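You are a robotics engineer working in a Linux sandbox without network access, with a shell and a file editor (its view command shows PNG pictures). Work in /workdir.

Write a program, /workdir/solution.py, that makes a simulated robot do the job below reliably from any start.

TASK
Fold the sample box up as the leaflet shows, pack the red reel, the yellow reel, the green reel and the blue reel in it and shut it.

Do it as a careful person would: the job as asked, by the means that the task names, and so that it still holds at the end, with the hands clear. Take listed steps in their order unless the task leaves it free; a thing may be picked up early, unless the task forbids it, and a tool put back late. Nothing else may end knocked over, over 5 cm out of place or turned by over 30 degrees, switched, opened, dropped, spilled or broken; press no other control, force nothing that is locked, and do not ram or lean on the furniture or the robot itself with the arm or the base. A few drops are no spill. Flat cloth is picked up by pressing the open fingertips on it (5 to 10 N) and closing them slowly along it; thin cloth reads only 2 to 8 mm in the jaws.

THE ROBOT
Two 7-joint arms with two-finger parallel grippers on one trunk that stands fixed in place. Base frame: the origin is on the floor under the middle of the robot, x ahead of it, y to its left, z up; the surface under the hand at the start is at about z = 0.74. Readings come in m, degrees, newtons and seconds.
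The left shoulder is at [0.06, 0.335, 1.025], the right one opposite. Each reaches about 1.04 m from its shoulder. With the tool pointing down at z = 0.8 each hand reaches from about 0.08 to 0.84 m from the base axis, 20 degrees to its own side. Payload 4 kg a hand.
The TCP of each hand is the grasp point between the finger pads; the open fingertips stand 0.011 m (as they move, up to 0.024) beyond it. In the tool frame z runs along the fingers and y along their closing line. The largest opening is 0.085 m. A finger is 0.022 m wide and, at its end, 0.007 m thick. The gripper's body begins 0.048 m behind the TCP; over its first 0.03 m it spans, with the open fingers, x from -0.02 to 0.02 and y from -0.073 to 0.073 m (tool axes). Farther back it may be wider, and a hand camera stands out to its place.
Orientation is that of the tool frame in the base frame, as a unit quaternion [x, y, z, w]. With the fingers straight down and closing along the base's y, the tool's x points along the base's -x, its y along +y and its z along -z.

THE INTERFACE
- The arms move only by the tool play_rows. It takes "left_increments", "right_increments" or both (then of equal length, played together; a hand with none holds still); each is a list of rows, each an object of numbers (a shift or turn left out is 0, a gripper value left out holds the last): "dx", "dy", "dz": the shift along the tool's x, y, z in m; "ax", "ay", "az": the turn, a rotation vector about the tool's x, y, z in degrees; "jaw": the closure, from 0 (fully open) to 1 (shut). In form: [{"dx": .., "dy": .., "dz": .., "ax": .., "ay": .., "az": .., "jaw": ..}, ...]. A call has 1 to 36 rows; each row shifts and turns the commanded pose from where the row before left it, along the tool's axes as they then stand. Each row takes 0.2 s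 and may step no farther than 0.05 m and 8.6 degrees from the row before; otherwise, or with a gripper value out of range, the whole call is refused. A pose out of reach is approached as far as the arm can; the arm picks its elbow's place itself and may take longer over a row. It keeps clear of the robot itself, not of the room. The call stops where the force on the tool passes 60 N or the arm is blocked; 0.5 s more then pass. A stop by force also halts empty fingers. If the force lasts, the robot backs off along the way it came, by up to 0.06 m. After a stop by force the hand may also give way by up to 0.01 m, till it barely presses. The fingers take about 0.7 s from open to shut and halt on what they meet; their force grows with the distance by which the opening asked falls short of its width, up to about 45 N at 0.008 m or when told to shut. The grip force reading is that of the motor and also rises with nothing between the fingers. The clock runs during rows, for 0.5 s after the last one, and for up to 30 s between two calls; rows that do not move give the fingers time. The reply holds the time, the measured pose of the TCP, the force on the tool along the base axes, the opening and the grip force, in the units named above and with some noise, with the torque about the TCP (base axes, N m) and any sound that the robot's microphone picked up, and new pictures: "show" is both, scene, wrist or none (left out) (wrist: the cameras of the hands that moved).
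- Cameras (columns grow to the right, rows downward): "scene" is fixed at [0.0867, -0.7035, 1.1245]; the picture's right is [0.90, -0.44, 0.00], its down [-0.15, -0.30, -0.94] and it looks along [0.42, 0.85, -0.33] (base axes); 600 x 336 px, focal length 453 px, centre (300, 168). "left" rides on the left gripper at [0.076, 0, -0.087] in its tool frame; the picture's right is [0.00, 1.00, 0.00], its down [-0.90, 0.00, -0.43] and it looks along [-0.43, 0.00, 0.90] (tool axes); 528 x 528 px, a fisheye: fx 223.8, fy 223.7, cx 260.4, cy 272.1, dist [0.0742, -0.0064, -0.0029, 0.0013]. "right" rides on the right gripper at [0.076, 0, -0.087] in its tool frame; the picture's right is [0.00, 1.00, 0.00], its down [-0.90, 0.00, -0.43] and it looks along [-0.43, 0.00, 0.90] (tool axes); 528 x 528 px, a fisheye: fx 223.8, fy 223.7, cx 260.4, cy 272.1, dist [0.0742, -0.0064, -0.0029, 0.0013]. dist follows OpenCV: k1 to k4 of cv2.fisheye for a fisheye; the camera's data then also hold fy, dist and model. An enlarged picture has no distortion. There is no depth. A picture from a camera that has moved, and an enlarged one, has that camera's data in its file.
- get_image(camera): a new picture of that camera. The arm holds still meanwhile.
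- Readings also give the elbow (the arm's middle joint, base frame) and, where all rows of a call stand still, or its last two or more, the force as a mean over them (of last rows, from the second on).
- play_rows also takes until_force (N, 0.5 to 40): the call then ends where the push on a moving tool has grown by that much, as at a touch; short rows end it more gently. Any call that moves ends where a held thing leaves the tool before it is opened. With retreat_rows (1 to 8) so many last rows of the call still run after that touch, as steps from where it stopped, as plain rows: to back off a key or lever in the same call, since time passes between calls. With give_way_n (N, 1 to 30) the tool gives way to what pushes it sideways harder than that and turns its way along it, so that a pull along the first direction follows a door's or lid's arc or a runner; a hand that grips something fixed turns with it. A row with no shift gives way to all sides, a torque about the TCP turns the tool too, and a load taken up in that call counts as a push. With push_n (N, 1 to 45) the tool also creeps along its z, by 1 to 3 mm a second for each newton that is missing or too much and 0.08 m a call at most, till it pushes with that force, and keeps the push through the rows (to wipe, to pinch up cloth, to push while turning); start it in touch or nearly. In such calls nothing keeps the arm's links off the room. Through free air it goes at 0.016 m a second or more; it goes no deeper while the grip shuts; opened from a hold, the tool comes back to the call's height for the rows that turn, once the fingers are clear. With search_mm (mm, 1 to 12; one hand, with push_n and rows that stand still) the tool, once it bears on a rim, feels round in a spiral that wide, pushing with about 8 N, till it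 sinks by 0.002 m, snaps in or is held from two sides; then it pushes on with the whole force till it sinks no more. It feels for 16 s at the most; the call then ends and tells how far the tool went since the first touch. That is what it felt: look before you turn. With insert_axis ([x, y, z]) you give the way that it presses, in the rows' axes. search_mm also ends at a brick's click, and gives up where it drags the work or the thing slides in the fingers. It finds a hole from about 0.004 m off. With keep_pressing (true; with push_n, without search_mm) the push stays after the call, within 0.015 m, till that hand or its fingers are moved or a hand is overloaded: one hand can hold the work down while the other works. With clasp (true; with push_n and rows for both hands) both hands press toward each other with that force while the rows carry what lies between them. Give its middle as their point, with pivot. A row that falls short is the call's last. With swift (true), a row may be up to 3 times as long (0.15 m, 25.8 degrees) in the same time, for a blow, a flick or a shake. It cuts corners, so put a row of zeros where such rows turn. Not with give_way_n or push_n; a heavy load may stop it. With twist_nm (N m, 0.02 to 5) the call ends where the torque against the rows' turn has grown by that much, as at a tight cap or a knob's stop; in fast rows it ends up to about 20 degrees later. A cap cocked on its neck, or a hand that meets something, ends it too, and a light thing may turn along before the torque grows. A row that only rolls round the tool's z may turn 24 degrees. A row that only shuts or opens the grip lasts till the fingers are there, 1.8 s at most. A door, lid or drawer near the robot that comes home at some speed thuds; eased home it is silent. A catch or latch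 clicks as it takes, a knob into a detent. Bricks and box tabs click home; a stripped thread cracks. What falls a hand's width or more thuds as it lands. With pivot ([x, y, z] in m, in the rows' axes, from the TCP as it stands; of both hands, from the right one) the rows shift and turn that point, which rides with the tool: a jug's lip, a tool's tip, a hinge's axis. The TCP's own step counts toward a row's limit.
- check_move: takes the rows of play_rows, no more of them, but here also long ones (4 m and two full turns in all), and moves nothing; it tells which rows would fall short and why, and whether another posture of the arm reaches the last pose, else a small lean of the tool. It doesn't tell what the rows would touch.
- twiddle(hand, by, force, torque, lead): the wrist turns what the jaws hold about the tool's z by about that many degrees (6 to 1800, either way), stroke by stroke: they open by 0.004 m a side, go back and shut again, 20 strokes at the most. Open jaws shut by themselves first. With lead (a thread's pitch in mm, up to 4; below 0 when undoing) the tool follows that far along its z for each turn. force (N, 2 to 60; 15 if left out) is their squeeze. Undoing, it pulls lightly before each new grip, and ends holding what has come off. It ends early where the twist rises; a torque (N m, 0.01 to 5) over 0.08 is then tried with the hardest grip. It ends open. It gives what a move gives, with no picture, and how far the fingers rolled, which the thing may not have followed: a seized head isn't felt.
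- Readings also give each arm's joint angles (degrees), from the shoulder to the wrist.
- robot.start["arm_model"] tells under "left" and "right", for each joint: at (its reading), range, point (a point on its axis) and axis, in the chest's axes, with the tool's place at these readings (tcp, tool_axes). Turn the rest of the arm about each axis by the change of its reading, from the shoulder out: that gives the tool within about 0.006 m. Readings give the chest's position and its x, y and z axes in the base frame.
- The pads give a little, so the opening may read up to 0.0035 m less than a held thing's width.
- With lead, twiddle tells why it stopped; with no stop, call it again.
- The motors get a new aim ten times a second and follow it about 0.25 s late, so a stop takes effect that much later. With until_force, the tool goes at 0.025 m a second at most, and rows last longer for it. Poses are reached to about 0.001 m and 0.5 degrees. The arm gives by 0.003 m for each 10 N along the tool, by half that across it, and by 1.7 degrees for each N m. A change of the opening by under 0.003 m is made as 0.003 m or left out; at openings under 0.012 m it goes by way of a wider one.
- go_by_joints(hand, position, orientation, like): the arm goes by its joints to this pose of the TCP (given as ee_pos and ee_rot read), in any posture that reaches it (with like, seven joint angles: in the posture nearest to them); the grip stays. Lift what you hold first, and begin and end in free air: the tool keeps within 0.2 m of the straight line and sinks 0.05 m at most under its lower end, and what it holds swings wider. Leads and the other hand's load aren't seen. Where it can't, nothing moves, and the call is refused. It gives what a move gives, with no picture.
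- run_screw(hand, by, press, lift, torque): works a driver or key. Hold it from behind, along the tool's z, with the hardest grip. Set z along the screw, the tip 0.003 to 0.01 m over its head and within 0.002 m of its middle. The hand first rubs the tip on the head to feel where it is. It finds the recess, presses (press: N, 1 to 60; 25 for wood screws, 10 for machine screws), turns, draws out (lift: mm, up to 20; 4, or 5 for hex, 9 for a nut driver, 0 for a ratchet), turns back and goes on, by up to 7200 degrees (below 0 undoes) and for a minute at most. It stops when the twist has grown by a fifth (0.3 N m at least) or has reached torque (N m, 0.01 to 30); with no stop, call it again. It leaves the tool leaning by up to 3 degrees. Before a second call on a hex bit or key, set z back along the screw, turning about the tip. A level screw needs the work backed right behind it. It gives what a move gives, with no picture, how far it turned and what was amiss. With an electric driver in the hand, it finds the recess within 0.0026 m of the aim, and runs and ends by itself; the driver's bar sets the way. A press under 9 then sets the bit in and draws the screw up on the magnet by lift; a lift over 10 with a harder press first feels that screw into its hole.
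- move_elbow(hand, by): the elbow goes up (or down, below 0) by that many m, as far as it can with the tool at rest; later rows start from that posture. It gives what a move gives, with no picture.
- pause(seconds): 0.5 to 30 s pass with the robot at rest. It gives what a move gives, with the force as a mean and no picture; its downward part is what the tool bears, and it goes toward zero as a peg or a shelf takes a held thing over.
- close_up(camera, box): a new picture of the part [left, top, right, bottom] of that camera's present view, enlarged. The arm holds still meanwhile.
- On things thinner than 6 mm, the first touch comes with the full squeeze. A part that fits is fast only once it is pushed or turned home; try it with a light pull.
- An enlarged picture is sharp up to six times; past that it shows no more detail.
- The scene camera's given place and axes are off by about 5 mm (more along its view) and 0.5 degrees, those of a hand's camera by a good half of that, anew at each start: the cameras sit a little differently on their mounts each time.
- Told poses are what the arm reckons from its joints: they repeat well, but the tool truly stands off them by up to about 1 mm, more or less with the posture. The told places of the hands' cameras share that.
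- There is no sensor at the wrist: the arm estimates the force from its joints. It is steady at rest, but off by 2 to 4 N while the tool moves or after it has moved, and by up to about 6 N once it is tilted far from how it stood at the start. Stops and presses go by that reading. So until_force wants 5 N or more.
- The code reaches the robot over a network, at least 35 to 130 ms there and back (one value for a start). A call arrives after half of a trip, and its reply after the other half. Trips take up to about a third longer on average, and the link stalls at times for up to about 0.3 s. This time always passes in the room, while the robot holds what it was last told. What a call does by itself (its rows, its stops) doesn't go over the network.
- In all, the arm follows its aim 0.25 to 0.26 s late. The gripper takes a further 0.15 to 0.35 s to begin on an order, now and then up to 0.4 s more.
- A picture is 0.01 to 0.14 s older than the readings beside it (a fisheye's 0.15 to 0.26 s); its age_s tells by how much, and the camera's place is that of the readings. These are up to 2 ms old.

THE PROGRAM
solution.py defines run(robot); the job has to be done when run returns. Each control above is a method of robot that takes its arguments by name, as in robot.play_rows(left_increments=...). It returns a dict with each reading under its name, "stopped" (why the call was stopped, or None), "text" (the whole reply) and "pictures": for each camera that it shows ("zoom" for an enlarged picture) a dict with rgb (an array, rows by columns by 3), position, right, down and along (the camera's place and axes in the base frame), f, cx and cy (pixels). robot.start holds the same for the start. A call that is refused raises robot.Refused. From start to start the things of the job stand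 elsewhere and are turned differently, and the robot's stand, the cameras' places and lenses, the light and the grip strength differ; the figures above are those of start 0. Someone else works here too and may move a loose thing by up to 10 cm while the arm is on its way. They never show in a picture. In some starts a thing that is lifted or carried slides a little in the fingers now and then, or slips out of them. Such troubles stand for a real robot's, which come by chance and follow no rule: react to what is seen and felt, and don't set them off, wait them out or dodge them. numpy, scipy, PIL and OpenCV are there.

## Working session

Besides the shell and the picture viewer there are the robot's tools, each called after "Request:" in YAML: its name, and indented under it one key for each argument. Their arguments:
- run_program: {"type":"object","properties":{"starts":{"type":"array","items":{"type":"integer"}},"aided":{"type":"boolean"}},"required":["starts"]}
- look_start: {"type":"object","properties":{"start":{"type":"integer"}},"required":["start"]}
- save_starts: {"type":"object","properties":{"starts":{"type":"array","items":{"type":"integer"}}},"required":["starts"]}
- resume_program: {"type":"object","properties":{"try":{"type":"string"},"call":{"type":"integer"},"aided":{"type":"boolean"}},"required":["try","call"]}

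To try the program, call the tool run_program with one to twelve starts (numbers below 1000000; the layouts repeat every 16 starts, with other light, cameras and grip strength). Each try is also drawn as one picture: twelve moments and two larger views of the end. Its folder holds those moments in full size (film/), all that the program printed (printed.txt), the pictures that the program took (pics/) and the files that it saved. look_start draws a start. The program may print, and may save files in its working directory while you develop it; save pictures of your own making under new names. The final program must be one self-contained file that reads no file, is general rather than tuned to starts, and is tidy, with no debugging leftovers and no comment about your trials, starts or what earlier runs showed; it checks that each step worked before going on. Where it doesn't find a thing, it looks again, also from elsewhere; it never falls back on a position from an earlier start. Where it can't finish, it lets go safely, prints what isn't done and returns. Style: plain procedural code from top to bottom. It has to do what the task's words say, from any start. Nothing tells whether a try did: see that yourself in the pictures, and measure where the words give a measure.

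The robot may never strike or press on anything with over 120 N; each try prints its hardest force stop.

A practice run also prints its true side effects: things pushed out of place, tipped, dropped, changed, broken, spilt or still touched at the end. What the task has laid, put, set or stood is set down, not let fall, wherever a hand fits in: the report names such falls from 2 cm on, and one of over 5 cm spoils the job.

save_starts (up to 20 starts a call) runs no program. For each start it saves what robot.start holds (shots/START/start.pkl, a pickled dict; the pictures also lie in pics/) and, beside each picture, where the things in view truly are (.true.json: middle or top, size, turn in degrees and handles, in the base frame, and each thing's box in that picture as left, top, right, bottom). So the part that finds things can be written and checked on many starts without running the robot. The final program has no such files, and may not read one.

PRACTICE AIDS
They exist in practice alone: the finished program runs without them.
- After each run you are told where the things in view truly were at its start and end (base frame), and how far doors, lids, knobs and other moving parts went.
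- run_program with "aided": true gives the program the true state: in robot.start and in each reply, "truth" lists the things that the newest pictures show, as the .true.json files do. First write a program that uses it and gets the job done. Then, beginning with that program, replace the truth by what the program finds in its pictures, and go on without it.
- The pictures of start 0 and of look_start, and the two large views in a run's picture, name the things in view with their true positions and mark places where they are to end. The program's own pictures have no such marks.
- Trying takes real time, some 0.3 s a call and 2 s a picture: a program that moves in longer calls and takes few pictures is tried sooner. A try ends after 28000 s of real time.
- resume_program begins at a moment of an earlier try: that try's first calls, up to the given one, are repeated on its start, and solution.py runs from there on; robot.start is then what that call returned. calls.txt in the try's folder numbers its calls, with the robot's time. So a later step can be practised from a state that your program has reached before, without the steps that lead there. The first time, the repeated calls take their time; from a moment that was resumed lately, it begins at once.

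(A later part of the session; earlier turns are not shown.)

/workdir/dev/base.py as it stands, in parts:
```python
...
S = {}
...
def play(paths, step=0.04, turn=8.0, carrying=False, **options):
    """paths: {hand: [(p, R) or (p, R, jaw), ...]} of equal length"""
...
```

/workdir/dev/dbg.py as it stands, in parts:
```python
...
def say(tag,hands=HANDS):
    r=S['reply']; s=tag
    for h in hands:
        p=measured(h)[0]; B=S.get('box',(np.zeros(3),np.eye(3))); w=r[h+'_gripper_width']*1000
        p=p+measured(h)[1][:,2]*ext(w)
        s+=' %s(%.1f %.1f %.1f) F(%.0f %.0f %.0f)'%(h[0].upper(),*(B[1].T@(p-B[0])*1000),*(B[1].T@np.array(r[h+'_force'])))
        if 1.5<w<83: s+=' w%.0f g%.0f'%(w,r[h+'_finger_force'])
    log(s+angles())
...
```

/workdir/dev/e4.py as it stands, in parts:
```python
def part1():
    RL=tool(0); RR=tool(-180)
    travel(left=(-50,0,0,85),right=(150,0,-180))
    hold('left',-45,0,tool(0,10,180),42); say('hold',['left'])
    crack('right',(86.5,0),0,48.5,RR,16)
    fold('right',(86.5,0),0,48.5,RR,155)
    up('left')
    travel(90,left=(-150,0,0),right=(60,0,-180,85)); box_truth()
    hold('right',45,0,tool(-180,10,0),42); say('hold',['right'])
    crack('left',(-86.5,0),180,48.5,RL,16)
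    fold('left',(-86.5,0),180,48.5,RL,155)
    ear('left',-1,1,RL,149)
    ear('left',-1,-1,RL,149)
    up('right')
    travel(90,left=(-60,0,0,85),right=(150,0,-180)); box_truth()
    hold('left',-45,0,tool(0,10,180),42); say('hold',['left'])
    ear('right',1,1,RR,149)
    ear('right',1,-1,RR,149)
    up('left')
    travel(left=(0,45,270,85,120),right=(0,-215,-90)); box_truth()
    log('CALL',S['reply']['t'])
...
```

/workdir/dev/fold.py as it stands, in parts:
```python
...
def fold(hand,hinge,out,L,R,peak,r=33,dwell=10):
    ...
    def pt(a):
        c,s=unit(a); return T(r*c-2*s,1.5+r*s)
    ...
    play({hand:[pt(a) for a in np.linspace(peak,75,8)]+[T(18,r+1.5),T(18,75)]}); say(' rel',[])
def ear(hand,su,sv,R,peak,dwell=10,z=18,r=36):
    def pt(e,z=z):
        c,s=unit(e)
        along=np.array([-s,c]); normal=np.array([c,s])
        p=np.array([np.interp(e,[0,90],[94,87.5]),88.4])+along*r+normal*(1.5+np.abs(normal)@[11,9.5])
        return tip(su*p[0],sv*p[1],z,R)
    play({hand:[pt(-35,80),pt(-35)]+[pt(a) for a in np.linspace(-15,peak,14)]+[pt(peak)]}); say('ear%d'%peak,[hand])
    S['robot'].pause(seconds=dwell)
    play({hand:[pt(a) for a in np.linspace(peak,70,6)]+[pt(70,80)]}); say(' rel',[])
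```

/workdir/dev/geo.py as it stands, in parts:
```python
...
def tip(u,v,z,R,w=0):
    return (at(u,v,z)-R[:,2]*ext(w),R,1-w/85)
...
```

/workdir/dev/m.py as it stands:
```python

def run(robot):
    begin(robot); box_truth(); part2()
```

```bash
cd /workdir && ./lg | tail -n +6; tail -1 runs/029*/calls.txt
```

```text
a90 R(0.1 -102.8 67.0) F(-0 -2 2) RFE=89 LFE=89 FW=86 WT=10 IW=6
roll20 R(0.2 -93.9 64.8) F(-1 -3 4) RFE=97 LFE=97 FW=91 WT=15 IW=8
roll40 R(0.2 -88.6 62.1) F(-1 -4 10) RFE=109 LFE=108 FW=93 WT=22 IW=12
roll60 R(0.3 -84.1 59.0) F(-1 -4 13) RFE=115 LFE=112 WT=34 IW=14
roll75 R(0.0 -79.9 56.2) F(-1 -6 10) LS=79 RFE=133 LFE=126 FW=95 WT=48 IW=12
roll90 R(0.1 -78.1 53.6) F(-3 -3 13) RS=80 RFE=135 WT=62 IW=11
crease R(-0.0 -77.5 52.8) F(-5 -2 27) WT=66 IW=5
slide R(0.9 -56.0 55.8) F(-0 -11 14) LFE=133 IW=10
open R(0.5 -74.8 54.6) F(-1 2 7) w56 g2 RFE=132
d2 R(1.0 -77.5 33.6) F(1 -3 13) w40 g6 RS=83 LS=83 RFE=117 LFE=117 FW=92 WT=70
d3 R(1.3 -82.2 28.7) F(-0 -7 29) w33 g26 RS=85 LS=85 RFE=110 LFE=110 IW=16
   #t202 ['stopped in row 8 (right hand): the held thing left the tool; the commanded pose is now the measured one']
pinch R(0.9 -88.4 29.6) F(2 0 4) w33 g26 RFE=96 LFE=96 FW=85 WT=77 IW=14
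pinch2 R(0.2 -88.4 34.8) F(3 -1 4) w33 g26 RFE=91 LFE=91 WT=72 IW=12
seat R(0.1 -86.4 23.2) F(-1 -1 23) w35 g26 RS=89 LS=89 WT=90 IW=7
ease R(0.2 -87.2 16.5) F(-2 -1 17) w35 g22 RFE=89 LFE=89 WT=94 IW=14
   #t214 ['stopped in row 5 (right hand): the held thing left the tool; the commanded pose is now the measured one']
rel R(-0.3 -87.9 70.0) F(-1 -1 2) w35 g6 RS=86 RFE=86 LFE=87 FW=62 WT=56 IW=5 box(0.374, 0.018, 0.741, -9.0, 0)
top R(-0.3 -87.8 56.5) F(-1 -2 3) w36 g12 LS=87 FW=69 WT=71 IW=7
press R(-0.2 -87.2 51.1) F(-1 -0 5) w36 g10 WT=79
press R(-0.1 -87.5 44.5) F(-0 1 7) w36 g10 FW=66 WT=88 IW=10
rel R(-0.3 -87.6 80.1) F(-0 0 1) w36 g12 FW=56 WT=54 IW=5
end
84 233.5 s play_rows
```

```bash
cd /workdir && ls runs/029_start7/film; python - <<'E'
from PIL import Image
import glob
fs=sorted(glob.glob('/workdir/runs/029_start7/film/*.png'))[-4:]
ims=[Image.open(f) for f in fs]; print(ims[0].size)
ims=[im.crop((170,90,370,290)).resize((400,400),Image.LANCZOS) for im in ims]
W=Image.new('RGB',(1600,400))
for i,im in enumerate(ims): W.paste(im,(i%4*400,i//4*400))
W.save('/workdir/pics/m.png')
F=Image.open('/workdir/runs/029_start7/film.png').crop((640,600,1280,1000)); W2=Image.new('RGB',(1600,800)); W2.paste(W,(0,0)); W2.paste(F,(0,400)); W2.save('/workdir/pics/m.png')
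E
```

```text
00_148s.png
01_157s.png
02_166s.png
03_166s.png
04_178s.png
05_187s.png
06_198s.png
07_209s.png
08_221s.png
09_221s.png
10_233s.png
11_234s.png
(640, 400)
```

View /workdir/pics/m.png

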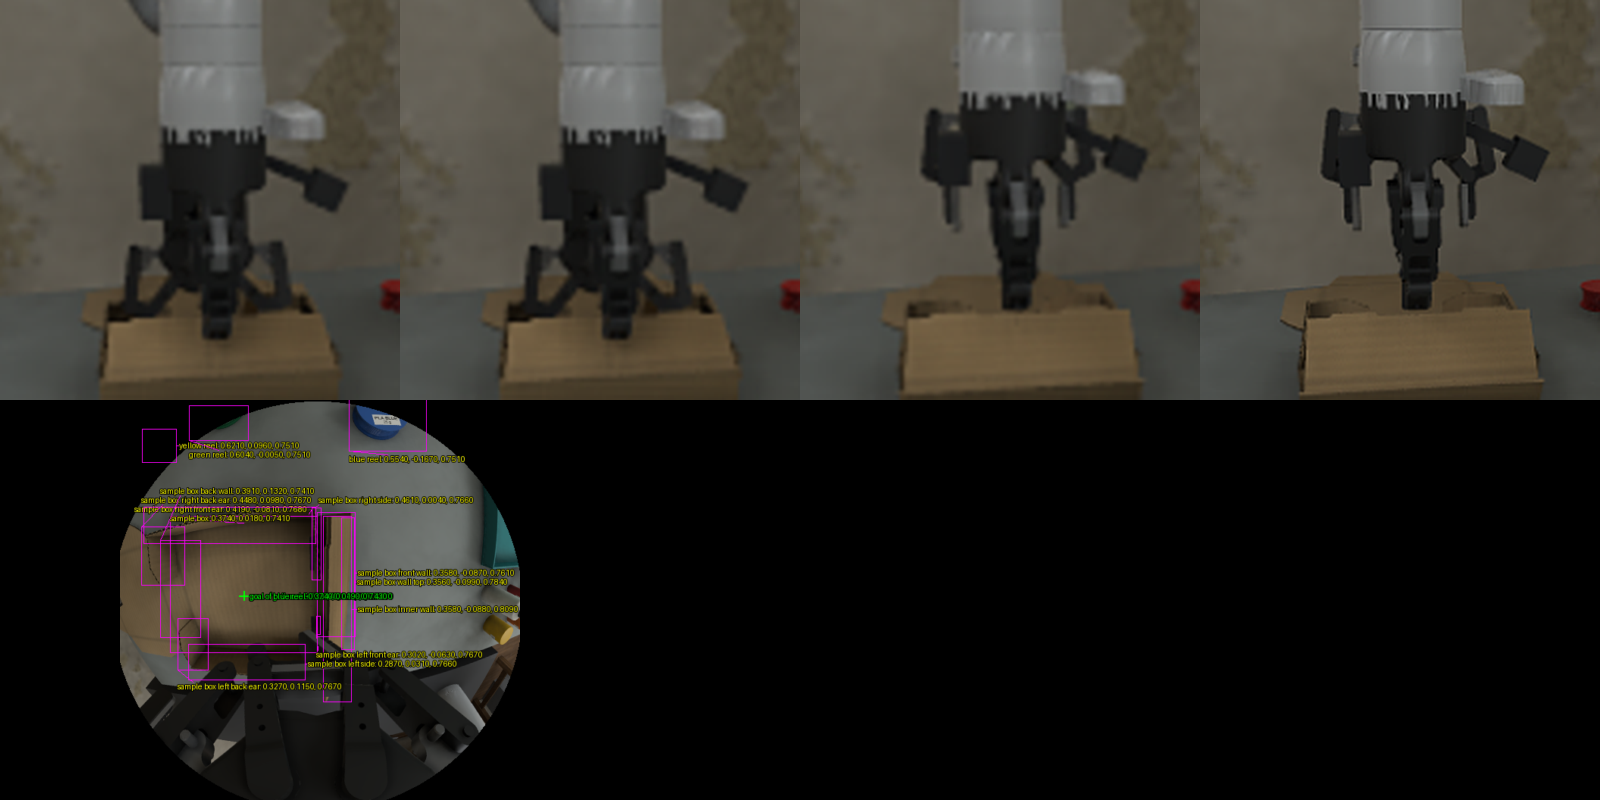

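```bash
cd /workdir
python - <<'E'
s=open('dev/e4.py').read()
s=s.replace("RR,155)","RR,178)").replace("RL,155)","RL,178)")
s=s.replace("    ear('left',-1,-1,RL,149)\n","    ear('left',-1,-1,RL,149)\n    upright('left',-1,RL)\n")
s=s.replace("    ear('right',1,-1,RR,149)\n","    ear('right',1,-1,RR,149)\n    upright('right',1,RR)\n")
open('dev/e4.py','w').write(s)
s=open('dev/fold.py').read()
s=s.replace("[pt(-35,80),pt(-35)]+[pt(a) for a in np.linspace(-15,peak,14)]","[pt(-45,80),pt(-45)]+[pt(a) for a in np.linspace(-30,peak,15)]").replace("z=18,r=36","z=14,r=36")
s+='''def upright(hand,su,R):
    T=lambda s,z: tip(su*(97.5+s),0,z,R)
    play({hand:[T(14,80),T(14,38),T(-1,38),T(-1,38)]}); say('upright',[hand])
    S['robot'].pause(seconds=8)
    play({hand:[T(5,38),T(14,38),T(14,80)]}); say(' rel',[])
'''
open('dev/fold.py','w').write(s)
E
echo '
def run(robot):
    begin(robot); box_truth(); part1(); part2()' > dev/m.py
./mk base dbg geo fold e4 m
```

```text
(no output)
```

Request:
run_program:
  starts: [7]
  aided: true

```text
start 7: the program ran to its end; ended at 253 s after 89 calls; force stops 2, the hardest at 64 N; side effects: none; picture: runs/030_start7/film.png
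truly, at the start (base frame, m): sample box middle [0.371, 0.014, 0.741], turned -8.0 degrees; red reel middle [0.618, 0.178, 0.751], turned 93.0 degrees; sample box inside top [0.372, 0.016, 0.743], turned -8.0 degrees; yellow reel middle [0.621, 0.096, 0.751], turned -72.0 degrees; green reel middle [0.604, -0.005, 0.751], turned 173.0 degrees; blue reel middle [0.554, -0.167, 0.751], turned -87.0 degrees; sample box right lid wing middle [0.502, 0.227, 0.741], turned to 0.0 degrees (shut 90.0, open 0.0); sample box right back ear middle [0.497, 0.113, 0.741], turned to 0.0 degrees (shut 90.0, open 0.0); sample box lid middle [0.402, 0.238, 0.741], turned to 0.0 degrees (shut 90.0, open 0.0); sample box back wall middle [0.387, 0.129, 0.741], turned to -0.0 degrees (shut 90.0, open 0.0); sample box lid flap middle [0.417, 0.343, 0.741], turned to 0.0 degrees (shut 90.0, open 0.0); sample box right side middle [0.481, -0.001, 0.741], turned to 0.0 degrees (shut 90.0, open 0.0); sample box left lid wing middle [0.303, 0.255, 0.741], turned to 0.0 degrees (shut 90.0, open 0.0); sample box left back ear middle [0.278, 0.143, 0.741], turned to 0.0 degrees (shut 90.0, open 0.0); sample box right front ear middle [0.465, -0.118, 0.741], turned to -0.0 degrees (shut 90.0, open 0.0); alcohol bottle middle [0.325, -0.345, 0.783], turned -90.0 degrees
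truly, at the end (base frame, m): sample box middle [0.381, 0.032, 0.741], turned -9.0 degrees; red reel middle [0.618, 0.178, 0.751], turned 93.0 degrees; sample box inside top [0.381, 0.034, 0.743], turned -9.0 degrees; yellow reel middle [0.621, 0.096, 0.751], turned -72.0 degrees; green reel middle [0.604, -0.005, 0.751], turned 173.0 degrees; blue reel middle [0.554, -0.167, 0.751], turned -87.0 degrees; sample box inner wall middle [0.36, -0.096, 0.785], turned to 6.1 degrees (shut 90.0, open 0.0); sample box wall top middle [0.359, -0.103, 0.759], turned to 83.7 degrees (shut 90.0, open 0.0); sample box front wall middle [0.363, -0.081, 0.748], turned to 16.8 degrees (shut 90.0, open 0.0); sample box left front ear middle [0.311, -0.044, 0.765], turned to 93.4 degrees (shut 90.0, open 0.0); sample box right front ear middle [0.423, -0.066, 0.765], turned to 86.7 degrees (shut 90.0, open 0.0); sample box right back ear middle [0.453, 0.112, 0.765], turned to 85.9 degrees (shut 90.0, open 0.0); sample box right side middle [0.466, 0.018, 0.766], turned to 91.4 degrees (shut 90.0, open 0.0); sample box left back ear middle [0.336, 0.127, 0.765], turned to 93.2 degrees (shut 90.0, open 0.0); sample box left side middle [0.296, 0.046, 0.766], turned to 91.1 degrees (shut 90.0, open 0.0); sample box back wall middle [0.399, 0.146, 0.741], turned to 0.0 degrees (shut 90.0, open 0.0)
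truly, parts that move: sample box right lid wing turns from 90 (shut) to 0 (open) degrees: 0 at the start, 0 to 0.1 on the way, 0.1 at the end; sample box right back ear turns from 90 (shut) to 0 (open) degrees: 0 at the start, -75.7 to 145.8 on the way, 85.9 at the end; sample box lid turns from 90 (shut) to 0 (open) degrees: 0 at the start, -0.2 to 0 on the way, -0.2 at the end; sample box back wall turns from 90 (shut) to 0 (open) degrees: -0 at the start, -0 to 0.4 on the way, 0 at the end; sample box lid flap turns from 90 (shut) to 0 (open) degrees: 0 at the start, 0 to 0 on the way, 0 at the end; sample box right side turns from 90 (shut) to 0 (open) degrees: 0 at the start, 0 to 159.9 on the way, 91.4 at the end; sample box left lid wing turns from 90 (shut) to 0 (open) degrees: 0 at the start, 0 to 0 on the way, 0 at the end; sample box left back ear turns from 90 (shut) to 0 (open) degrees: 0 at the start, -78.9 to 158.8 on the way, 93.2 at the end
```

```bash
cd /workdir && ./lg; tail -1 runs/030*/calls.txt
```

```text
hold L(-45.1 -0.5 3.8) F(-0 3 41) box(0.371, 0.014, 0.741, -8.0, 0)
crack I16 L(-45.2 -0.5 3.7) F(-8 3 43) R(129.9 -1.0 36.1) F(13 -3 7) RS=48
 rel RS=20
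fold178 R(72.1 1.0 19.8) F(4 -4 28) RS=146 RFE=-23 RBE=-23
 rel RS=95 RFE=-43 RBE=-43
hold R(44.9 -0.8 3.3) F(-2 -2 40)
crack I16 L(-133.5 3.1 28.8) F(-25 4 12) R(47.5 -1.2 3.1) F(8 0 34) LS=37 box(0.374, 0.015, 0.741, -8.0, 0)
 rel LS=13
fold178 L(-67.3 0.3 17.5) F(-10 6 39) LS=151 LFE=-38 LBE=-38
 rel LS=96 LFE=-45 LBE=-45
ear149 L(-54.9 65.8 13.6) F(1 2 2) LS=89 LBE=159 box(0.379, 0.01, 0.741, -9.0, 0)
 rel LBE=94
ear149 L(-55.2 -64.7 13.8) F(0 -0 2) LFE=158
 rel LFE=94
upright L(-96.5 0.5 37.5) F(-1 2 0)
 rel box(0.378, 0.012, 0.741, -9.0, 0)
   #t116 ['stopped in row 3 (right hand): the held thing left the tool; the commanded pose is now the measured one']
hold L(-44.0 0.7 3.7) F(-2 4 43) box(0.376, 0.012, 0.741, -9.0, 0)
ear149 R(54.5 65.2 14.2) F(-1 1 1) RS=89 RBE=146
 rel RS=88 RBE=86
ear149 R(54.7 -65.6 14.2) F(0 -2 3) RS=89 RFE=146
 rel RS=88 RFE=86
upright R(98.2 -0.0 37.5) F(4 1 1) RS=92
 rel
CALL 181.9
hold L(0.5 45.6 4.0) F(-0 0 43)
crack I13 L(0.5 45.7 3.9) F(-2 9 45) R(-1.8 -190.9 34.0) F(2 -11 5) WT=23 IW=20
 rel WT=6 IW=5
up R(-0.9 -89.3 74.5) F(-0 -5 1) RFE=91 FW=91 WT=18 IW=13
rel R(-1.1 -182.8 75.5) F(0 -0 1) RFE=88 FW=51 WT=8 IW=6
a90 R(-0.9 -102.1 66.8) F(-1 -1 2) RFE=89 FW=86 WT=11 IW=9
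roll20 R(-0.7 -93.3 64.9) F(1 -3 4) FW=91 WT=16 IW=10
roll40 R(-0.7 -88.4 62.6) F(1 -4 7) RFE=92 WT=25 IW=16
roll60 R(-0.7 -84.0 58.8) F(-1 -4 10) WT=41
roll75 R(-0.7 -81.1 54.8) F(0 -6 9) RFE=96 LFE=97 WT=62 IW=14
roll90 R(-0.4 -80.1 52.1) F(-0 -4 11) WT=75 IW=12
crease R(-0.6 -79.4 50.2) F(-2 -4 22) WT=87 IW=8
slide R(-0.8 -50.4 50.9) F(-1 -2 4) LS=91 RFE=90 LFE=94 WT=82
open R(-0.6 -77.7 52.2) F(-1 0 4) w55 g2 RFE=88 FW=39 WT=92 IW=11
d2 R(-0.8 -81.4 43.6) F(-4 -11 34) w38 g9 WT=112 IW=7
   #t226 ['stopped in row 2 (right hand): the force on the tool passed its limit at 64 N (the readings are from after the stop); the commanded pose is now the measured one']
d3 R(0.1 -87.5 43.5) F(-2 1 3) w27 g0 FW=37 WT=109 IW=11
   #t227 ['stopped in row 3 (right hand): the force on the tool passed its limit at 64 N (the readings are from after the stop); the commanded pose is now the measured one']
pinch R(0.7 -92.1 41.2) F(-0 -1 5) w18 g4 FW=28 WT=112 box(0.378, 0.016, 0.741, -9.0, 0)
pinch2 R(-0.4 -88.5 35.3) F(0 -3 7) w9 g24 FW=-0 WT=114 IW=8 box(0.381, 0.038, 0.741, -9.0, 0)
seat R(0.1 -76.4 26.7) F(-4 10 28) w11 g28 WT=136 IW=6
ease R(1.0 -81.5 17.7) F(-2 5 18) w18 g18 RFE=89 WT=144 IW=8 box(0.381, 0.032, 0.741, -9.0, 0)
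rel R(-0.7 -87.5 69.6) F(1 0 0) w30 g0 RFE=87 FW=17 WT=84
top R(-0.1 -86.9 55.8) F(0 0 1)
press R(0.0 -87.1 50.2) F(-1 -0 1)
press R(-0.2 -86.5 42.0) F(-1 -0 1)
rel R(-0.3 -86.9 80.5) F(0 1 1) IW=6
end
89 252.7 s play_rows
```

```bash
cd /workdir; ls; cat mk lg; for f in base dbg geo fold e4 m; do echo "#### $f"; cat dev/$f.py; done
```

```text
dev
lg
mk
mont.py
pics
runs
shots
solution.py
start0
t1.py
t2.py
t3.py
t4.py
#!/bin/sh
cd /workdir; cat $(for n in "$@"; do echo dev/$n.py; done) > solution.py; python -c "import ast;ast.parse(open('solution.py').read())"
#!/bin/bash
cat $(ls -d /workdir/runs/* | tail -1)/log.txt
#### base
import numpy as np
import cv2
from scipy.spatial.transform import Rotation as Rot

HANDS = ("left", "right")
S = {}
DOWN = np.array([[-1.0, 0, 0], [0, 1, 0], [0, 0, -1]])


def rot(axis, deg):
    axis = np.asarray(axis, float)
    return Rot.from_rotvec(axis / np.linalg.norm(axis) * np.radians(deg)).as_matrix()


def rz(deg):
    return rot([0, 0, 1], deg)


def measured(hand):
    r = S["reply"]
    return np.array(r[hand + "_ee_pos"], float), Rot.from_quat(r[hand + "_ee_rot"]).as_matrix()


def begin(robot):
    S["robot"], S["reply"] = robot, robot.start
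    S["aim"] = {h: measured(h) for h in HANDS}


def between(a, b, t):
    turn = Rot.from_matrix(a[1].T @ b[1]).as_rotvec()
    return a[0] + (b[0] - a[0]) * t, a[1] @ Rot.from_rotvec(turn * t).as_matrix()


def next_rows(paths, step, turn):
    """Up to 36 rows from the commanded poses on; with each, the pose reached and the waypoints done."""
    rows = {h: [] for h in paths}
    trail = []
    last = {h: S["aim"][h] for h in paths}
    for k, goals in enumerate(zip(*paths.values())):
        goals, first = dict(zip(paths, goals)), last
        n = 1
        for h, goal in goals.items():
            angle = np.degrees(Rot.from_matrix(first[h][1].T @ goal[1]).magnitude())
            n = max(n, int(np.ceil(max(np.linalg.norm(goal[0] - first[h][0]) / step, angle / turn) - 1e-6)))
        for i in range(1, n + 1):
            poses = {h: between(first[h], goals[h], i / n) for h in paths}
            for h, (p, R) in poses.items():
                shift = last[h][1].T @ (p - last[h][0])
                angles = Rot.from_matrix(last[h][1].T @ R).as_rotvec(degrees=True)
                row = dict(zip(("dx", "dy", "dz", "ax", "ay", "az"), map(float, np.r_[shift, angles])))
                if len(goals[h]) > 2:
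                    row["jaw"] = float(goals[h][2])
                rows[h].append(row)
            last = poses
            trail.append((poses, k + (i == n)))
            if len(trail) == 36:
                return rows, trail
    return rows, trail


def play(paths, step=0.04, turn=8.0, carrying=False, **options):
    """paths: {hand: [(p, R) or (p, R, jaw), ...]} of equal length"""
    while True:
        rows, trail = next_rows(paths, step, turn)
        r = S["reply"] = S["robot"].play_rows(**{h + "_increments": rows[h] for h in paths}, **options)
        note(r)
        poses, done = trail[-1]
        for h in paths:
            first, (p, R) = S["aim"][h][0], poses[h]
            if r["stopped"] and "row's line" in r["text"]:
                line = (p - first) / np.linalg.norm(p - first)
                S["aim"][h] = (first + line * (line @ (measured(h)[0] - first)), R)
            elif r["stopped"] or h + " hand out of reach" in r["text"]:
                S["aim"][h] = measured(h)
            else:
                S["aim"][h] = (p, R)
        if r["stopped"]:
            if carrying or "left the tool" not in r["text"]:
                return r
            row = int(r["text"].split("stopped in row")[1].split()[0])
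            done = trail[row - 2][1] if row > 1 else 0
        paths = {h: path[done:] for h, path in paths.items()}
        if not len(paths[h]):
            return r

#### dbg

SHORT={'right side':'RS','left side':'LS','right front ear':'RFE','left front ear':'LFE','right back ear':'RBE','left back ear':'LBE','front wall':'FW','wall top':'WT','inner wall':'IW','back wall':'BW','lid':'LID','lid flap':'LF','right lid wing':'RW','left lid wing':'LW'}
LAST={}
def angles(r=None):
    r=r or S['reply']
    T={t['name']:t for t in r.get('truth',[])}
    s=''
    for k,v in SHORT.items():
        if 'sample box '+k in T:
            a=T['sample box '+k]['now']
            if abs(a-LAST.get(v,0))>=1.5: s+=' %s=%.0f'%(v,a); LAST[v]=a
    if 'sample box' in T:
        b=T['sample box']; q=(b['centre'][0],b['centre'][1],b['centre'][2],b['yaw'],b['tilt'])
        if 'box' not in LAST or np.any(np.abs(np.subtract(q,LAST['box']))>[0.0011,0.0011,0.0011,0.5,0.5]): s+=' box%s'%(q,); LAST['box']=q
    return s
def log(*a):
    with open('log.txt','a') as f: print(*a,file=f)
def say(tag,hands=HANDS):
    r=S['reply']; s=tag
    for h in hands:
        p=measured(h)[0]; B=S.get('box',(np.zeros(3),np.eye(3))); w=r[h+'_gripper_width']*1000
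        p=p+measured(h)[1][:,2]*ext(w)
        s+=' %s(%.1f %.1f %.1f) F(%.0f %.0f %.0f)'%(h[0].upper(),*(B[1].T@(p-B[0])*1000),*(B[1].T@np.array(r[h+'_force'])))
        if 1.5<w<83: s+=' w%.0f g%.0f'%(w,r[h+'_finger_force'])
    log(s+angles())
def note(r):
    extra=[l for l in r['text'].split('\n') if not l.startswith(('t:','left_','right_','chest','left joints','right joints','stops so','picture','scene','left:','right:','truth')) and 'as much as was asked' not in l and l.strip()]
    if extra: log('   #t%.0f'%r['t'],[e[:200] for e in extra])
#### geo

def at(u,v,z):
    return S['box'][0]+S['box'][1]@np.array([u,v,z])/1000
def tool(yaw=0,lean=0,toward=0):
    """lean: the wrist leans by that many degrees toward the box direction 'toward'"""
    return S['box'][1]@rot(rz(toward)@np.array([0,1.,0]),lean)@rz(yaw)@DOWN
def ext(w):
    return np.interp(w,[0,8,17,34,51,68,85],[24,24.3,24.3,23.2,20.5,16.7,11])/1000
def tip(u,v,z,R,w=0):
    return (at(u,v,z)-R[:,2]*ext(w),R,1-w/85)
def loc(hand):
    return S['box'][1].T@(measured(hand)[0]-S['box'][0])*1000
def force(hand):
    return np.array(S['reply'][hand+'_force'])
def now(n):
    return {t['name']:t for t in S['reply']['truth']}['sample box '+n]['now']
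def shift(hand,d,**k):
    p,R=S['aim'][hand]
    return play({hand:[(p+d,R)]},**k)
def hold(hand,u,v,R,n=40,w=85,z=70):
    play({hand:[tip(u,v,z,R,w),tip(u,v,12,R,w)]})
    f0=force(hand)
    play({hand:[tip(u,v,-10,R,w)]},until_force=8,step=0.004)
    S['touch',hand]=S['aim'][hand]
    for k in (0.5,0.9,1):
        f=force(hand)-f0
        shift(hand,np.array([f[0]/1800,f[1]/1800,-(n*k-f[2])/2400]),step=0.005)
def up(hand,z=90):
    p,R=S.pop(('touch',hand),S['aim'][hand])
    play({hand:[(p+[0,0,0.003],R),(np.array([p[0],p[1],0.74+z/1000+0.024]),R)]})
def box_truth():
    T={t['name']:t for t in S['reply']['truth']}
    if 'sample box' not in T: return
    c=np.array(T['sample box']['centre']); c[2]=0.74
    S['box']=(c,rz(T['sample box']['yaw']))
def yaw_of(hand):
    R=S['box'][1].T@S['aim'][hand][1]
    y=np.degrees(np.arctan2(-R[1,0]-R[0,1],-R[0,0]+R[1,1]))
    j=S['reply'][hand+'_joint angles'][6]
    guess=145-j-20 if hand=='left' else j-142+20
    return y+360*np.round((guess-y)/360)
def travel(z=110,**goals):
    """goals: hand=(u,v,yaw[,width[,z]])"""
    paths={}
    for h,g in goals.items():
        u,v,yaw=g[:3]; w=g[3] if len(g)>3 else 0; zz=g[4] if len(g)>4 else z
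        y0=yaw_of(h); p0=S['aim'][h][0]; p1,R1,jaw=tip(u,v,zz,tool(yaw),w)
        paths[h]=[(p0+(p1-p0)*t,tool(y0+(yaw-y0)*t),jaw) for t in (1/3,2/3,1)]
    return play(paths,step=0.045,turn=8.5)
#### fold

def unit(deg):
    return np.array([np.cos(np.radians(deg)),np.sin(np.radians(deg))])
def other(hand):
    return 'left' if hand=='right' else 'right'
def flap_tip(hinge,out,s,z,R):
    """closed tip whose leading face stands s beyond the hinge point, in direction out"""
    p=np.array(hinge)+unit(out)*(s+11)
    return tip(p[0],p[1],z,R)
def crack(hand,hinge,out,L,R,I=16,arc=(12,24,36,48),counter=0.4):
    T=lambda s,z: flap_tip(hinge,out,s,z,R)
    play({hand:[T(L+5,70),T(L+5,8),T(L+5,3),T(L+5,-0.7)]})
    hp,hR=S['aim'][other(hand)]
    d=S['box'][1]@np.r_[unit(out),0]/1000*I*counter
    path=[T(L-I*k/3,-0.7-k*0.3) for k in (0,1,2,3,3)]
    held=[(hp+d*k/3,hR) for k in (0,1,2,3,3)]
    for a in arc:
        c,s=unit(a)
        path.append(T((L-I)*c,(L-I*0.6)*s)); held.append((hp+d*c,hR))
    play({hand:path,other(hand):held}); say('crack I%d'%I)
    play({hand:[T(L+5,L*s*0.7)],other(hand):[(hp,hR)]}); say(' rel',[])
def fold(hand,hinge,out,L,R,peak,r=33,dwell=10):
    T=lambda s,z: flap_tip(hinge,out,s,z,R)
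    def pt(a):
        c,s=unit(a); return T(r*c-2*s,1.5+r*s)
    path=[T(L+3,0.5),T(L-1,0.3),T(L-5,0.3)]
    for a in list(range(15,91,10)):
        c,s=unit(a)
        path.append(T(L*c+1.5*s-np.interp(a,[15,50,80],[8,6,3]),min(1.5+L*s-1.5*c-np.interp(a,[15,50,80],[7,8,14]),r+1.5)))
    path+=[pt(a) for a in np.linspace(95,peak,6)]
    play({hand:path+path[-1:]}); say('fold%d'%peak,[hand])
    S['robot'].pause(seconds=dwell)
    play({hand:[pt(a) for a in np.linspace(peak,75,8)]+[T(18,r+1.5),T(18,75)]}); say(' rel',[])
def ear(hand,su,sv,R,peak,dwell=10,z=14,r=36):
    def pt(e,z=z):
        c,s=unit(e)
        along=np.array([-s,c]); normal=np.array([c,s])
        p=np.array([np.interp(e,[0,90],[94,87.5]),88.4])+along*r+normal*(1.5+np.abs(normal)@[11,9.5])
        return tip(su*p[0],sv*p[1],z,R)
    play({hand:[pt(-45,80),pt(-45)]+[pt(a) for a in np.linspace(-30,peak,15)]+[pt(peak)]}); say('ear%d'%peak,[hand])
    S['robot'].pause(seconds=dwell)
    play({hand:[pt(a) for a in np.linspace(peak,70,6)]+[pt(70,80)]}); say(' rel',[])
def upright(hand,su,R):
    T=lambda s,z: tip(su*(97.5+s),0,z,R)
    play({hand:[T(14,80),T(14,38),T(-1,38),T(-1,38)]}); say('upright',[hand])
    S['robot'].pause(seconds=8)
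    play({hand:[T(5,38),T(14,38),T(14,80)]}); say(' rel',[])
#### e4

def part1():
    RL=tool(0); RR=tool(-180)
    travel(left=(-50,0,0,85),right=(150,0,-180))
    hold('left',-45,0,tool(0,10,180),42); say('hold',['left'])
    crack('right',(86.5,0),0,48.5,RR,16)
    fold('right',(86.5,0),0,48.5,RR,178)
    up('left')
    travel(90,left=(-150,0,0),right=(60,0,-180,85)); box_truth()
    hold('right',45,0,tool(-180,10,0),42); say('hold',['right'])
    crack('left',(-86.5,0),180,48.5,RL,16)
    fold('left',(-86.5,0),180,48.5,RL,178)
    ear('left',-1,1,RL,149)
    ear('left',-1,-1,RL,149)
    upright('left',-1,RL)
    up('right')
    travel(90,left=(-60,0,0,85),right=(150,0,-180)); box_truth()
    hold('left',-45,0,tool(0,10,180),42); say('hold',['left'])
    ear('right',1,1,RR,149)
    ear('right',1,-1,RR,149)
    upright('right',1,RR)
    up('left')
    travel(left=(0,45,270,85,120),right=(0,-215,-90)); box_truth()
    log('CALL',S['reply']['t'])
def part2():
    hold('left',0,45,tool(270,12,90),42); say('hold',['left'])
    L=101.5
    crack('right',(0,-91.5),270,L,tool(-90),13,(7,14,21))
    T=lambda s,z: flap_tip((0,-91.5),270,s,z,tool(-90))
    path=[T(L+4,0.5),T(L-5,0.3)]
    for a in (15,25,35,45,60,75,90,100):
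        c,s=unit(a)
        path.append(T((L-5)*c+1.5*s,min((L-3)*s-6,75)))
    play({'right':path}); say('up',['right'])
    S['robot'].pause(seconds=8)
    play({'right':[T(10,75),T(40,75),T(80,75)]}); say('rel',['right'])
    travel(right=(0,-185,-180,0,75))
    R=tool(-180)
    def go(tag,*pts,**k):
        play({'right':[tip(0,v,z,R,w) for v,z,w in pts]},**k); say(tag,['right'])
    go('a90',(-150,72,0),(-130,70,0),(-102,67,0))
    for f in (20,40,60,75,90):
        c,s=unit(f); r=np.interp(f,[0,90],[20,15])
        k=np.interp(f,[55,75],[1,0])
        go('roll%d'%f,(-90.5+r*s-1.5*c-3-6.5*k+3*c,49.6+r*c+1.5*s-3*k-3*s,0))
    go('crease',(-80,40,0))
    S['robot'].pause(seconds=6)
    go('slide',(-78,49,0),(-50,50,0))
    go('open',*[(-50-w/2,51,w) for w in (14,14,28,28,42,42,54,54)])
    go('d2',(-74,44,48),(-75,36,44),(-77,28,36))
    go('d3',(-79,21,30),(-80,17,26))
    go('pinch',*[(-80-8*min(1,k/6),17+k*1.2,max(5,26-3*k)) for k in range(1,11)])
    go('pinch2',(-88,32,5),(-88,35,5))
    go('seat',(-88,20,5),(-88,14,5))
    go('ease',(-88,14,14),(-88,14,14),(-88,10,14))
    S['robot'].pause(seconds=3)
    go('rel',(-88,14,30),(-88,14,30),(-88,14,30),(-88,14,30),(-88,70,30))
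    go('top',(-88,70,0),(-88,56,0))
    go('press',(-88,50,0))
    go('press',(-88,42,0))
    S['robot'].pause(seconds=8)
    go('rel',(-88,80,0))
    up('left'); say('end',[])
#### m

def run(robot):
    begin(robot); box_truth(); part1(); part2()
```

View /workdir/start0/pics/000_scene.png

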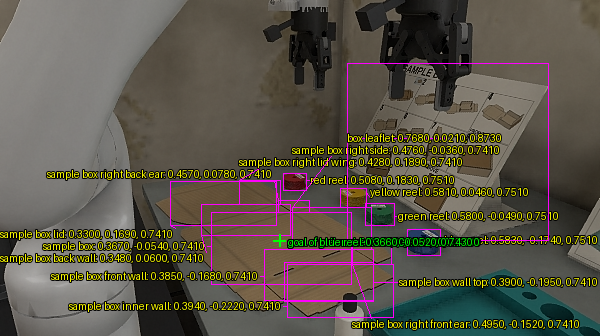

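```bash
cd /workdir; ls runs; ls runs/030_start7; cat runs/030_start7/calls.txt | tail -40 | cut -c1-160; ./lg | tail -40; ls pics
```

```text
002_start7
003_start7
004_start7
005_start7
006_start7
007_start7
008_start7
009_start7
010_start7
011_start7
012_start7
013_start7
014_start7
015_start7
016_start7
017_start7
018_start7
019_start7
020_start7
021_start7
022_start7
023_start7
024_start7
025_start7
026_start7
027_start7
028_start7
029_start7
030_start7
calls.txt
film
film.png
log.txt
pics
printed.txt
solution.py
50 171.8 s pause
51 173.2 s play_rows
52 174.6 s play_rows
53 181.9 s play_rows
54 183.3 s play_rows
55 184.7 s play_rows
56 185.7 s play_rows
57 186.7 s play_rows
58 187.5 s play_rows
59 189.3 s play_rows
60 191.4 s play_rows
61 192.2 s play_rows
62 194.8 s play_rows
63 203.4 s pause
64 204.7 s play_rows
65 207.7 s play_rows
66 208.9 s play_rows
67 209.7 s play_rows
68 210.5 s play_rows
69 211.3 s play_rows
70 212.1 s play_rows
71 212.8 s play_rows
72 213.6 s play_rows
73 220.2 s pause
74 221.2 s play_rows
75 223.4 s play_rows
76 224.6 s play_rows
77 225.7 s play_rows
78 226.8 s play_rows
79 228.2 s play_rows
80 229.7 s play_rows
81 232.5 s play_rows
82 236.1 s pause
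83 237.8 s play_rows
84 240.2 s play_rows
85 241.0 s play_rows
86 241.8 s play_rows
87 250.3 s pause
88 251.3 s play_rows
89 252.7 s play_rows
 rel LFE=94
upright L(-96.5 0.5 37.5) F(-1 2 0)
 rel box(0.378, 0.012, 0.741, -9.0, 0)
   #t116 ['stopped in row 3 (right hand): the held thing left the tool; the commanded pose is now the measured one']
hold L(-44.0 0.7 3.7) F(-2 4 43) box(0.376, 0.012, 0.741, -9.0, 0)
ear149 R(54.5 65.2 14.2) F(-1 1 1) RS=89 RBE=146
 rel RS=88 RBE=86
ear149 R(54.7 -65.6 14.2) F(0 -2 3) RS=89 RFE=146
 rel RS=88 RFE=86
upright R(98.2 -0.0 37.5) F(4 1 1) RS=92
 rel
CALL 181.9
hold L(0.5 45.6 4.0) F(-0 0 43)
crack I13 L(0.5 45.7 3.9) F(-2 9 45) R(-1.8 -190.9 34.0) F(2 -11 5) WT=23 IW=20
 rel WT=6 IW=5
up R(-0.9 -89.3 74.5) F(-0 -5 1) RFE=91 FW=91 WT=18 IW=13
rel R(-1.1 -182.8 75.5) F(0 -0 1) RFE=88 FW=51 WT=8 IW=6
a90 R(-0.9 -102.1 66.8) F(-1 -1 2) RFE=89 FW=86 WT=11 IW=9
roll20 R(-0.7 -93.3 64.9) F(1 -3 4) FW=91 WT=16 IW=10
roll40 R(-0.7 -88.4 62.6) F(1 -4 7) RFE=92 WT=25 IW=16
roll60 R(-0.7 -84.0 58.8) F(-1 -4 10) WT=41
roll75 R(-0.7 -81.1 54.8) F(0 -6 9) RFE=96 LFE=97 WT=62 IW=14
roll90 R(-0.4 -80.1 52.1) F(-0 -4 11) WT=75 IW=12
crease R(-0.6 -79.4 50.2) F(-2 -4 22) WT=87 IW=8
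slide R(-0.8 -50.4 50.9) F(-1 -2 4) LS=91 RFE=90 LFE=94 WT=82
open R(-0.6 -77.7 52.2) F(-1 0 4) w55 g2 RFE=88 FW=39 WT=92 IW=11
d2 R(-0.8 -81.4 43.6) F(-4 -11 34) w38 g9 WT=112 IW=7
   #t226 ['stopped in row 2 (right hand): the force on the tool passed its limit at 64 N (the readings are from after the stop); the commanded pose is now the measured one']
d3 R(0.1 -87.5 43.5) F(-2 1 3) w27 g0 FW=37 WT=109 IW=11
   #t227 ['stopped in row 3 (right hand): the force on the tool passed its limit at 64 N (the readings are from after the stop); the commanded pose is now the measured one']
pinch R(0.7 -92.1 41.2) F(-0 -1 5) w18 g4 FW=28 WT=112 box(0.378, 0.016, 0.741, -9.0, 0)
pinch2 R(-0.4 -88.5 35.3) F(0 -3 7) w9 g24 FW=-0 WT=114 IW=8 box(0.381, 0.038, 0.741, -9.0, 0)
seat R(0.1 -76.4 26.7) F(-4 10 28) w11 g28 WT=136 IW=6
ease R(1.0 -81.5 17.7) F(-2 5 18) w18 g18 RFE=89 WT=144 IW=8 box(0.381, 0.032, 0.741, -9.0, 0)
rel R(-0.7 -87.5 69.6) F(1 0 0) w30 g0 RFE=87 FW=17 WT=84
top R(-0.1 -86.9 55.8) F(0 0 1)
press R(0.0 -87.1 50.2) F(-1 -0 1)
press R(-0.2 -86.5 42.0) F(-1 -0 1)
rel R(-0.3 -86.9 80.5) F(0 1 1) IW=6
end
a.png
m.png
m_left0.png
m_left1.png
m_right0.png
m_right1.png
m_scene0.png
m_scene1.png
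ortho.png
ortho_all.png
```

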